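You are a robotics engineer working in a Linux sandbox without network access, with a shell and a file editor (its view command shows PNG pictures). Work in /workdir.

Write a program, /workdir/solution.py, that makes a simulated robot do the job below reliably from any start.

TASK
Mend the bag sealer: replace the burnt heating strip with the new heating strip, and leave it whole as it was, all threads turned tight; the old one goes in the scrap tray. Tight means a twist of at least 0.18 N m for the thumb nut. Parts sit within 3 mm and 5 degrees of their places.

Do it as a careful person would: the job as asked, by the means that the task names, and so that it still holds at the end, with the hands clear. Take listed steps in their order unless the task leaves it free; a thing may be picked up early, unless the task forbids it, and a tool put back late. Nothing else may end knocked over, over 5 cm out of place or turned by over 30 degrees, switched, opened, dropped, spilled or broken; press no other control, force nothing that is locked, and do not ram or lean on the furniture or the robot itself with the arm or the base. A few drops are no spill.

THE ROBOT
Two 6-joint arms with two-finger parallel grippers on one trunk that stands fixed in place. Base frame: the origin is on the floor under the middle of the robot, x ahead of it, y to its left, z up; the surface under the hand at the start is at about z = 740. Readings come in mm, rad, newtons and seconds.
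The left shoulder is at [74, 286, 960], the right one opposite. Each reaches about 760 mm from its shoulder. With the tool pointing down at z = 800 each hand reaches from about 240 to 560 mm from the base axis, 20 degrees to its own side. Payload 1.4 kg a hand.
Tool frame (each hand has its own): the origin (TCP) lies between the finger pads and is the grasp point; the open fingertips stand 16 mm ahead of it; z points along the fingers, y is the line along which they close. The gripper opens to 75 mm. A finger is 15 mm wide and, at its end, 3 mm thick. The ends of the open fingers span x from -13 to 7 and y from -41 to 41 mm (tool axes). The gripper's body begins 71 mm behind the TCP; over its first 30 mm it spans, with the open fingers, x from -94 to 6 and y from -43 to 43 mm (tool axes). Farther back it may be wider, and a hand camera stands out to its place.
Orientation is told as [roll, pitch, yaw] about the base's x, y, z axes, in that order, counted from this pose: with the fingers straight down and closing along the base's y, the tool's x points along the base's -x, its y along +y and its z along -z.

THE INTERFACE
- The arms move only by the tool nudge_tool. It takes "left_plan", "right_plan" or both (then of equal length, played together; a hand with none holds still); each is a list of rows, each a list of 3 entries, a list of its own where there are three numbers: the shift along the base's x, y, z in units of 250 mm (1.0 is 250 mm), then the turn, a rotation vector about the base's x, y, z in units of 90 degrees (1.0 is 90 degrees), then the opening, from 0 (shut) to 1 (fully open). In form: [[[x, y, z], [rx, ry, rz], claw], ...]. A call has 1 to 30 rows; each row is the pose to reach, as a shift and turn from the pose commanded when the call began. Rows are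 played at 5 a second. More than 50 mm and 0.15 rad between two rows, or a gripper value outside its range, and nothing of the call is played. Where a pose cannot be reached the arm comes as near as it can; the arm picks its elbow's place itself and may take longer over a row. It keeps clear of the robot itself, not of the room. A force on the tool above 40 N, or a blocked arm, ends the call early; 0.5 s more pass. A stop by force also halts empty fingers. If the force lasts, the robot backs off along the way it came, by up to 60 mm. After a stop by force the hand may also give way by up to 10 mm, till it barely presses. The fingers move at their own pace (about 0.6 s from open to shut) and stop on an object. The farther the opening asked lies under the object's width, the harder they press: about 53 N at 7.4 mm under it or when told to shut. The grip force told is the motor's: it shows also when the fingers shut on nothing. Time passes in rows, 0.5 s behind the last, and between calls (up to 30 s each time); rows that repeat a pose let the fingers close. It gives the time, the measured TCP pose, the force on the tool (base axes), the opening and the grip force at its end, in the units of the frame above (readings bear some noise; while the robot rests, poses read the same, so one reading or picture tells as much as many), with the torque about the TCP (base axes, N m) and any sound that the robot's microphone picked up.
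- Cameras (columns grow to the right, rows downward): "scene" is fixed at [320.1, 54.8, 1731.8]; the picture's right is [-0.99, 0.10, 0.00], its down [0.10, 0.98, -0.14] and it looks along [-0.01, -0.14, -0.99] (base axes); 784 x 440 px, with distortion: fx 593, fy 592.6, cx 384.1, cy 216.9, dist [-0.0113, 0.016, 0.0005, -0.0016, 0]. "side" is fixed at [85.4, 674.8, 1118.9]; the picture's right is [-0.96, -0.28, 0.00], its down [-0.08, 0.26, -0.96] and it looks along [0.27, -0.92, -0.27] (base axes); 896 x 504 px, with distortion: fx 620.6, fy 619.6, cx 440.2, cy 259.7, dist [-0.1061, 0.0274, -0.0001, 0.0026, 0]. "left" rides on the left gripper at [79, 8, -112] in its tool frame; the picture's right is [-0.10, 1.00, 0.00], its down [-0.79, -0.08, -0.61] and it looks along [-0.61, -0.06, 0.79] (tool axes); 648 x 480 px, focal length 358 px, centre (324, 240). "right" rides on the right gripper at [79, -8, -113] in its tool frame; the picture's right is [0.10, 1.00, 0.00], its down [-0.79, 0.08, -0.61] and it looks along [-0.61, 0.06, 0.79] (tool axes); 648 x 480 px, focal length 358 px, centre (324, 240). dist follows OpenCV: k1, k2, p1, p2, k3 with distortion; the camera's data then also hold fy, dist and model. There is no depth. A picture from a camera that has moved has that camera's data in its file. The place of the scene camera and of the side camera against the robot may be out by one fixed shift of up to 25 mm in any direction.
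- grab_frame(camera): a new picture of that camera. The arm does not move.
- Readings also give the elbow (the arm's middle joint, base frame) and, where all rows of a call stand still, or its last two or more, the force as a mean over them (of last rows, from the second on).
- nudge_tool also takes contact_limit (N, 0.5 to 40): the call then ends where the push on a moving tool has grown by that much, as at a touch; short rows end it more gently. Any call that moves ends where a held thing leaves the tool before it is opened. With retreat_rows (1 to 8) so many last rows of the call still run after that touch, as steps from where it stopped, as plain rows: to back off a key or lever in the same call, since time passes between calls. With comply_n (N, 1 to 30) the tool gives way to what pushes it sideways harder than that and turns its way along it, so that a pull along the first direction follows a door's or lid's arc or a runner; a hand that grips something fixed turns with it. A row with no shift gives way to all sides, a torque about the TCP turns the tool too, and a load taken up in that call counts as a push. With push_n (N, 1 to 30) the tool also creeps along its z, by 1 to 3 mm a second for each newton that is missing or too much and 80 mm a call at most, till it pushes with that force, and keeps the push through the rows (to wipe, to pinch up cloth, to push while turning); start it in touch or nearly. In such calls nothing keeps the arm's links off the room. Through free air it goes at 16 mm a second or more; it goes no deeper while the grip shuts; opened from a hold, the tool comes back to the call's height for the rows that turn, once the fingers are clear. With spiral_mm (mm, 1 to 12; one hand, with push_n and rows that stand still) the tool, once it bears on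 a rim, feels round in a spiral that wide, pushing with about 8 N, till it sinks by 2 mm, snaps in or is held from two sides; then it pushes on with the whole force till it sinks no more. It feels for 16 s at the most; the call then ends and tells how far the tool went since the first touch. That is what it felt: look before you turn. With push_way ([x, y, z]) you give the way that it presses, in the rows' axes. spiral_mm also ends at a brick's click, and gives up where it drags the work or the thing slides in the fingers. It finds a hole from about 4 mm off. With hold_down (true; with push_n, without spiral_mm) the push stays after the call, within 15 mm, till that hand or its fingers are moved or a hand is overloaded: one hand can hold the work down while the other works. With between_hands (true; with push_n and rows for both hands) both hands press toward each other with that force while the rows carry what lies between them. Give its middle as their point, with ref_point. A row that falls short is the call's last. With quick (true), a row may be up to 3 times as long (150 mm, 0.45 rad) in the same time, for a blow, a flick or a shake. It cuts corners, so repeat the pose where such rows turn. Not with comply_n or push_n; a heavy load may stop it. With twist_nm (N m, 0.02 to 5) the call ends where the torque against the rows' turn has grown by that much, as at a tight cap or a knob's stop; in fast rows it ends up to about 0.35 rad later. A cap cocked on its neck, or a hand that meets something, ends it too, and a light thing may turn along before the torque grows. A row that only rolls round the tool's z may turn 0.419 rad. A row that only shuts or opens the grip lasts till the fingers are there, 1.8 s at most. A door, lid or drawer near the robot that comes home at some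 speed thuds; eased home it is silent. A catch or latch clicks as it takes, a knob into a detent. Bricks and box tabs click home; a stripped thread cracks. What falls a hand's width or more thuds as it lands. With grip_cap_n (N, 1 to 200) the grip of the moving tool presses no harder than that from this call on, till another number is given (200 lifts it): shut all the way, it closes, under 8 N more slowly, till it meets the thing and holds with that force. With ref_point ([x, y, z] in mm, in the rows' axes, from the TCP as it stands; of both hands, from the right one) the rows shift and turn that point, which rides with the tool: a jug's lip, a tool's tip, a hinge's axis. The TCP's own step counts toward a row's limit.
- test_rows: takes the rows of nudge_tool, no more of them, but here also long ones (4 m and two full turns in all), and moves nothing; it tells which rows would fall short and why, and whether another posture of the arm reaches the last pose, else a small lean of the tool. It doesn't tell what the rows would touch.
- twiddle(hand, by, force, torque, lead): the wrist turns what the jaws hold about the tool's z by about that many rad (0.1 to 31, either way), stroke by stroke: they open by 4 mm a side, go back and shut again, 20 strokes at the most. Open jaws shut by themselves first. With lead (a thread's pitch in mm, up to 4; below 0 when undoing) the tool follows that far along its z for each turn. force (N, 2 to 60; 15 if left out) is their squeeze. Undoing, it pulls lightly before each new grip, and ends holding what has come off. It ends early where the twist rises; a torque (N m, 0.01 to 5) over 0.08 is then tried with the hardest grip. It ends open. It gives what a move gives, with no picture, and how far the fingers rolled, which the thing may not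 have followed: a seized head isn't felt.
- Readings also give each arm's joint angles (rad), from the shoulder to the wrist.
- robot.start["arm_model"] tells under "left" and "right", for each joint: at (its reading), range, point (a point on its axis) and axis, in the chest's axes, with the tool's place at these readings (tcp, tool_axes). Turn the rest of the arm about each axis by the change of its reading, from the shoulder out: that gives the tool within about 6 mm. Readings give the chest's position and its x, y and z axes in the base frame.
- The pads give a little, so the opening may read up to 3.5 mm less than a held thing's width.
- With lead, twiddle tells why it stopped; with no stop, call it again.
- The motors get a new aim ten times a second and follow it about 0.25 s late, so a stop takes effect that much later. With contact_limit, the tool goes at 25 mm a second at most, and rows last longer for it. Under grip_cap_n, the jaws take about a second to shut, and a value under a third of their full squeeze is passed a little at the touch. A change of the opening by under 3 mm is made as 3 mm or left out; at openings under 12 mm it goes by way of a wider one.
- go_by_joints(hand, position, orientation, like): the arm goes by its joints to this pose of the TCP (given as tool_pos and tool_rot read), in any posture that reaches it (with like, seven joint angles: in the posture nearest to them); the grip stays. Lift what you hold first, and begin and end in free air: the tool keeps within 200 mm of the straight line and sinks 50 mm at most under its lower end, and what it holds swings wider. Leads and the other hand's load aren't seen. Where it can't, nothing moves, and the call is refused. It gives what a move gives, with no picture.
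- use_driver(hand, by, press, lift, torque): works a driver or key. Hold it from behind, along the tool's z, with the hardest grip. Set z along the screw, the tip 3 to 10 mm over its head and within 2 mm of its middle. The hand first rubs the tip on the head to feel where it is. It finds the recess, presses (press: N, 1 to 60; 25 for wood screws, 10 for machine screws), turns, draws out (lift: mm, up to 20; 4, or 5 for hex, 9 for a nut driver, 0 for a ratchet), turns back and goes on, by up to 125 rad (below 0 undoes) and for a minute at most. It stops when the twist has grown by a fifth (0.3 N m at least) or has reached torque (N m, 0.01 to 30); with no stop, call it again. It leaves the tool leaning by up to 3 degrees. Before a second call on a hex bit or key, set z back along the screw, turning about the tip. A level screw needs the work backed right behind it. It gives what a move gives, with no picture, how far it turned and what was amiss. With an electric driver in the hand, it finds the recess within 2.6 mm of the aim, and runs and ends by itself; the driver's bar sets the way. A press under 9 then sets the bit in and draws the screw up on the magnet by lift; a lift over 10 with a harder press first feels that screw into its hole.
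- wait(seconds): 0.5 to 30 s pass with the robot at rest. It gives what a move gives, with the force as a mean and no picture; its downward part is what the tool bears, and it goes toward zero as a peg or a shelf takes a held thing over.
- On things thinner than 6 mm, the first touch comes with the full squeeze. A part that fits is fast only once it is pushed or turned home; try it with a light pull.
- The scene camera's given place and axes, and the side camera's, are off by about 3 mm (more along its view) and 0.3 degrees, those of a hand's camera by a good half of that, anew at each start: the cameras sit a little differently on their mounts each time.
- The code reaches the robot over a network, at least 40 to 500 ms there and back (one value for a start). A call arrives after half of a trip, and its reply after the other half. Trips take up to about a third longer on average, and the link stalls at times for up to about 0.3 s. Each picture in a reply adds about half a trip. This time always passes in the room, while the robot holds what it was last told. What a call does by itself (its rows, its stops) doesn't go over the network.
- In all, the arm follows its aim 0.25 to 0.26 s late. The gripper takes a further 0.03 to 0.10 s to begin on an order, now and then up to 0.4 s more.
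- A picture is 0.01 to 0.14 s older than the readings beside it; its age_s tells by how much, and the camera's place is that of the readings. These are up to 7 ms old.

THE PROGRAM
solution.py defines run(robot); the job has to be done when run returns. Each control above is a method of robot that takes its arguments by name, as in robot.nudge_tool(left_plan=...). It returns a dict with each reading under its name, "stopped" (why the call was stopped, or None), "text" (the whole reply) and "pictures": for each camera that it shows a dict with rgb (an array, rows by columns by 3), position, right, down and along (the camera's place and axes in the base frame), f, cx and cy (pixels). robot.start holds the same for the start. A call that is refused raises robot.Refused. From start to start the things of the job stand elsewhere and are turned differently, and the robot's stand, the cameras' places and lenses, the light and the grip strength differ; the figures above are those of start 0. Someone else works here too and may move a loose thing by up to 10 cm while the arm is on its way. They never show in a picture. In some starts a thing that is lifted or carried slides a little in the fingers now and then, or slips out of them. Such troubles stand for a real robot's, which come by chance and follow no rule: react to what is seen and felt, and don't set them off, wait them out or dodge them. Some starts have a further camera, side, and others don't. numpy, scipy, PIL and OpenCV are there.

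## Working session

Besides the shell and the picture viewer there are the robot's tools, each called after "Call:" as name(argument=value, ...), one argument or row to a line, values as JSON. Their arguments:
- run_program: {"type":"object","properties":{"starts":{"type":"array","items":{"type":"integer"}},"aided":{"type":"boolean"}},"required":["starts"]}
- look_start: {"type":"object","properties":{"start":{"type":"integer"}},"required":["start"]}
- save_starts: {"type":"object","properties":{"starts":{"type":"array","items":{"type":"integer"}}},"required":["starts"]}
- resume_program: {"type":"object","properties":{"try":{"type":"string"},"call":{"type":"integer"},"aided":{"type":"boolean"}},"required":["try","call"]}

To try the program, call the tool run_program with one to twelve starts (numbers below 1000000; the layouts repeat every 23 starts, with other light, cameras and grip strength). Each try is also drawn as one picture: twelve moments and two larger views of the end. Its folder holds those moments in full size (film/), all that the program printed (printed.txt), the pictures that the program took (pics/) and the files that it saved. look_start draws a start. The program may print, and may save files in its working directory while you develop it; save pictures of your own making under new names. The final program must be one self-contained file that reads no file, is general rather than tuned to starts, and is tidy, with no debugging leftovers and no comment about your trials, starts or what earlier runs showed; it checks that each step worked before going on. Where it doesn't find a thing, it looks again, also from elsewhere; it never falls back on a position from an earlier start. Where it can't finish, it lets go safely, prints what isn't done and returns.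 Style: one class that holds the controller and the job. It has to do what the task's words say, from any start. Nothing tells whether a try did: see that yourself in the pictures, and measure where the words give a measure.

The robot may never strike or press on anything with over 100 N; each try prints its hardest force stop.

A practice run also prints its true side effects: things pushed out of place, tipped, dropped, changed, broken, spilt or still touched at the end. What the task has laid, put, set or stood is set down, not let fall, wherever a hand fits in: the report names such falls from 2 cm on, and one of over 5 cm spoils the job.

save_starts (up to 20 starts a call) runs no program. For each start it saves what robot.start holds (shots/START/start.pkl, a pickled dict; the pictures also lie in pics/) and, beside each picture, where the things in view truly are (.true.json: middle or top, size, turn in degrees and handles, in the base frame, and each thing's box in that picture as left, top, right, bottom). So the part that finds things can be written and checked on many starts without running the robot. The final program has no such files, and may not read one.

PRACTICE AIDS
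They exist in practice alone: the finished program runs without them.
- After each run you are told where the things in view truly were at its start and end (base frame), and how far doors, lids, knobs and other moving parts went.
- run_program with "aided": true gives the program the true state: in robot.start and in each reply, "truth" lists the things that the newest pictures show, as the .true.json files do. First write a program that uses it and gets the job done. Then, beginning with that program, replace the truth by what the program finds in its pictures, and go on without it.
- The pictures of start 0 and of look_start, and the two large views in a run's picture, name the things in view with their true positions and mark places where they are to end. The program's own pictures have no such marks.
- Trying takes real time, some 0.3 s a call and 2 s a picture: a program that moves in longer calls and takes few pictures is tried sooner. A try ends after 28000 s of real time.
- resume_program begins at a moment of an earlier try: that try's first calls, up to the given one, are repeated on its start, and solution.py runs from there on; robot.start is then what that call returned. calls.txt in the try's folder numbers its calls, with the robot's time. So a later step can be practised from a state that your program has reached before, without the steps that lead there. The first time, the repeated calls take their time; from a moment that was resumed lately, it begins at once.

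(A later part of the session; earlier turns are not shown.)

View /workdir/v/ends.png

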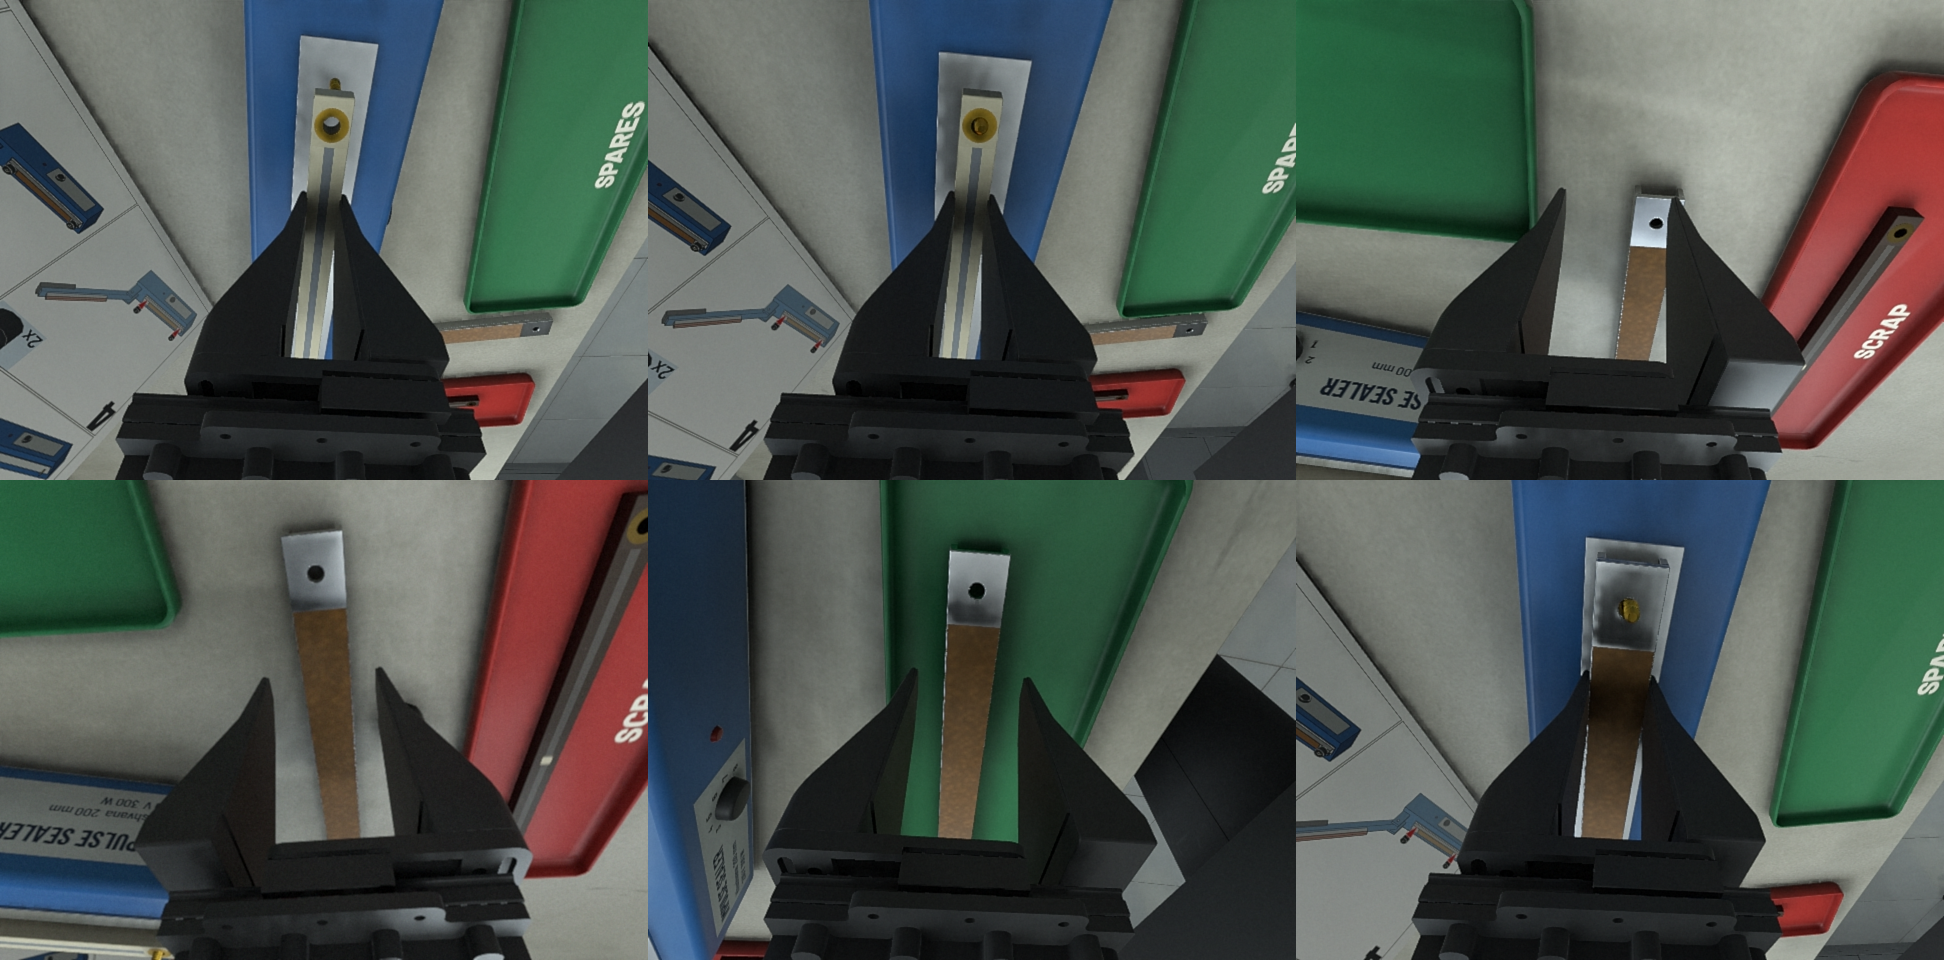

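```bash
cd /workdir; cmp solution.py runs/097_start263/solution.py && cmp solution.py runs/093_start240/solution.py && echo "same file as in both batches"; sed -n 1,28p solution.py; grep -nE "^class |^def run|^import|^from" solution.py; grep -nEi "open\(|pickle|truth|imwrite|TODO|debug|trial|start [0-9]|layout" solution.py; grep -n "print(" solution.py
```

```text
same file as in both batches
"""Replace the heating strip of an impulse bag sealer with two soft arms.

Poses are 4 x 4 matrices in the base frame, in mm. A part's own frame lies in the
middle of its top face, x along the part; the sealer's lies on its rail, x away from
the hinge.
"""
from contextlib import suppress
from functools import partial
from itertools import chain, islice, product, takewhile, tee
from types import SimpleNamespace

import cv2
import numpy as np
from scipy.spatial.distance import cdist
from scipy.spatial.transform import Rotation

DEG = np.pi / 180
UP = np.array([0.0, 0.0, 1.0])

# Sizes of the things.
TABLE = 740.0
RAIL = 77.0                  # the sealer's rail over the table
STUD_X, STUD_TOP = 108.0, 22.0
PITCH, THREAD = 0.8, 5.2     # a nut comes off its thread this high over its seat

# Weights of red, green, blue and the brightest of them that are higher inside an edge than outside it.
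METAL, BLUE, BRASS, BROWN = (1, 0, -0.5, 0), (-1, 0, 1, 0), (0.5, 0.5, -1, 0), (1, 0, -1, 0)
CREAM, RIBBON, EYELET, DARK = (1, 0.3, -1, 0), (-1, -0.3, 1, 0), (0, 0, -1, 0), (0, 0, 0, -1)
7:from contextlib import suppress
8:from functools import partial
9:from itertools import chain, islice, product, takewhile, tee
10:from types import SimpleNamespace
12:import cv2
13:import numpy as np
14:from scipy.spatial.distance import cdist
15:from scipy.spatial.transform import Rotation
671:class Setback(Exception):
678:class Mender:
2006:def run(robot):
1990:                        print("The sealer is mended.")
1994:                print(f"Setback: {setback}.")
2003:        print("Not done: " + "; ".join(description for description, _ in self.steps_left()) + ".")
```

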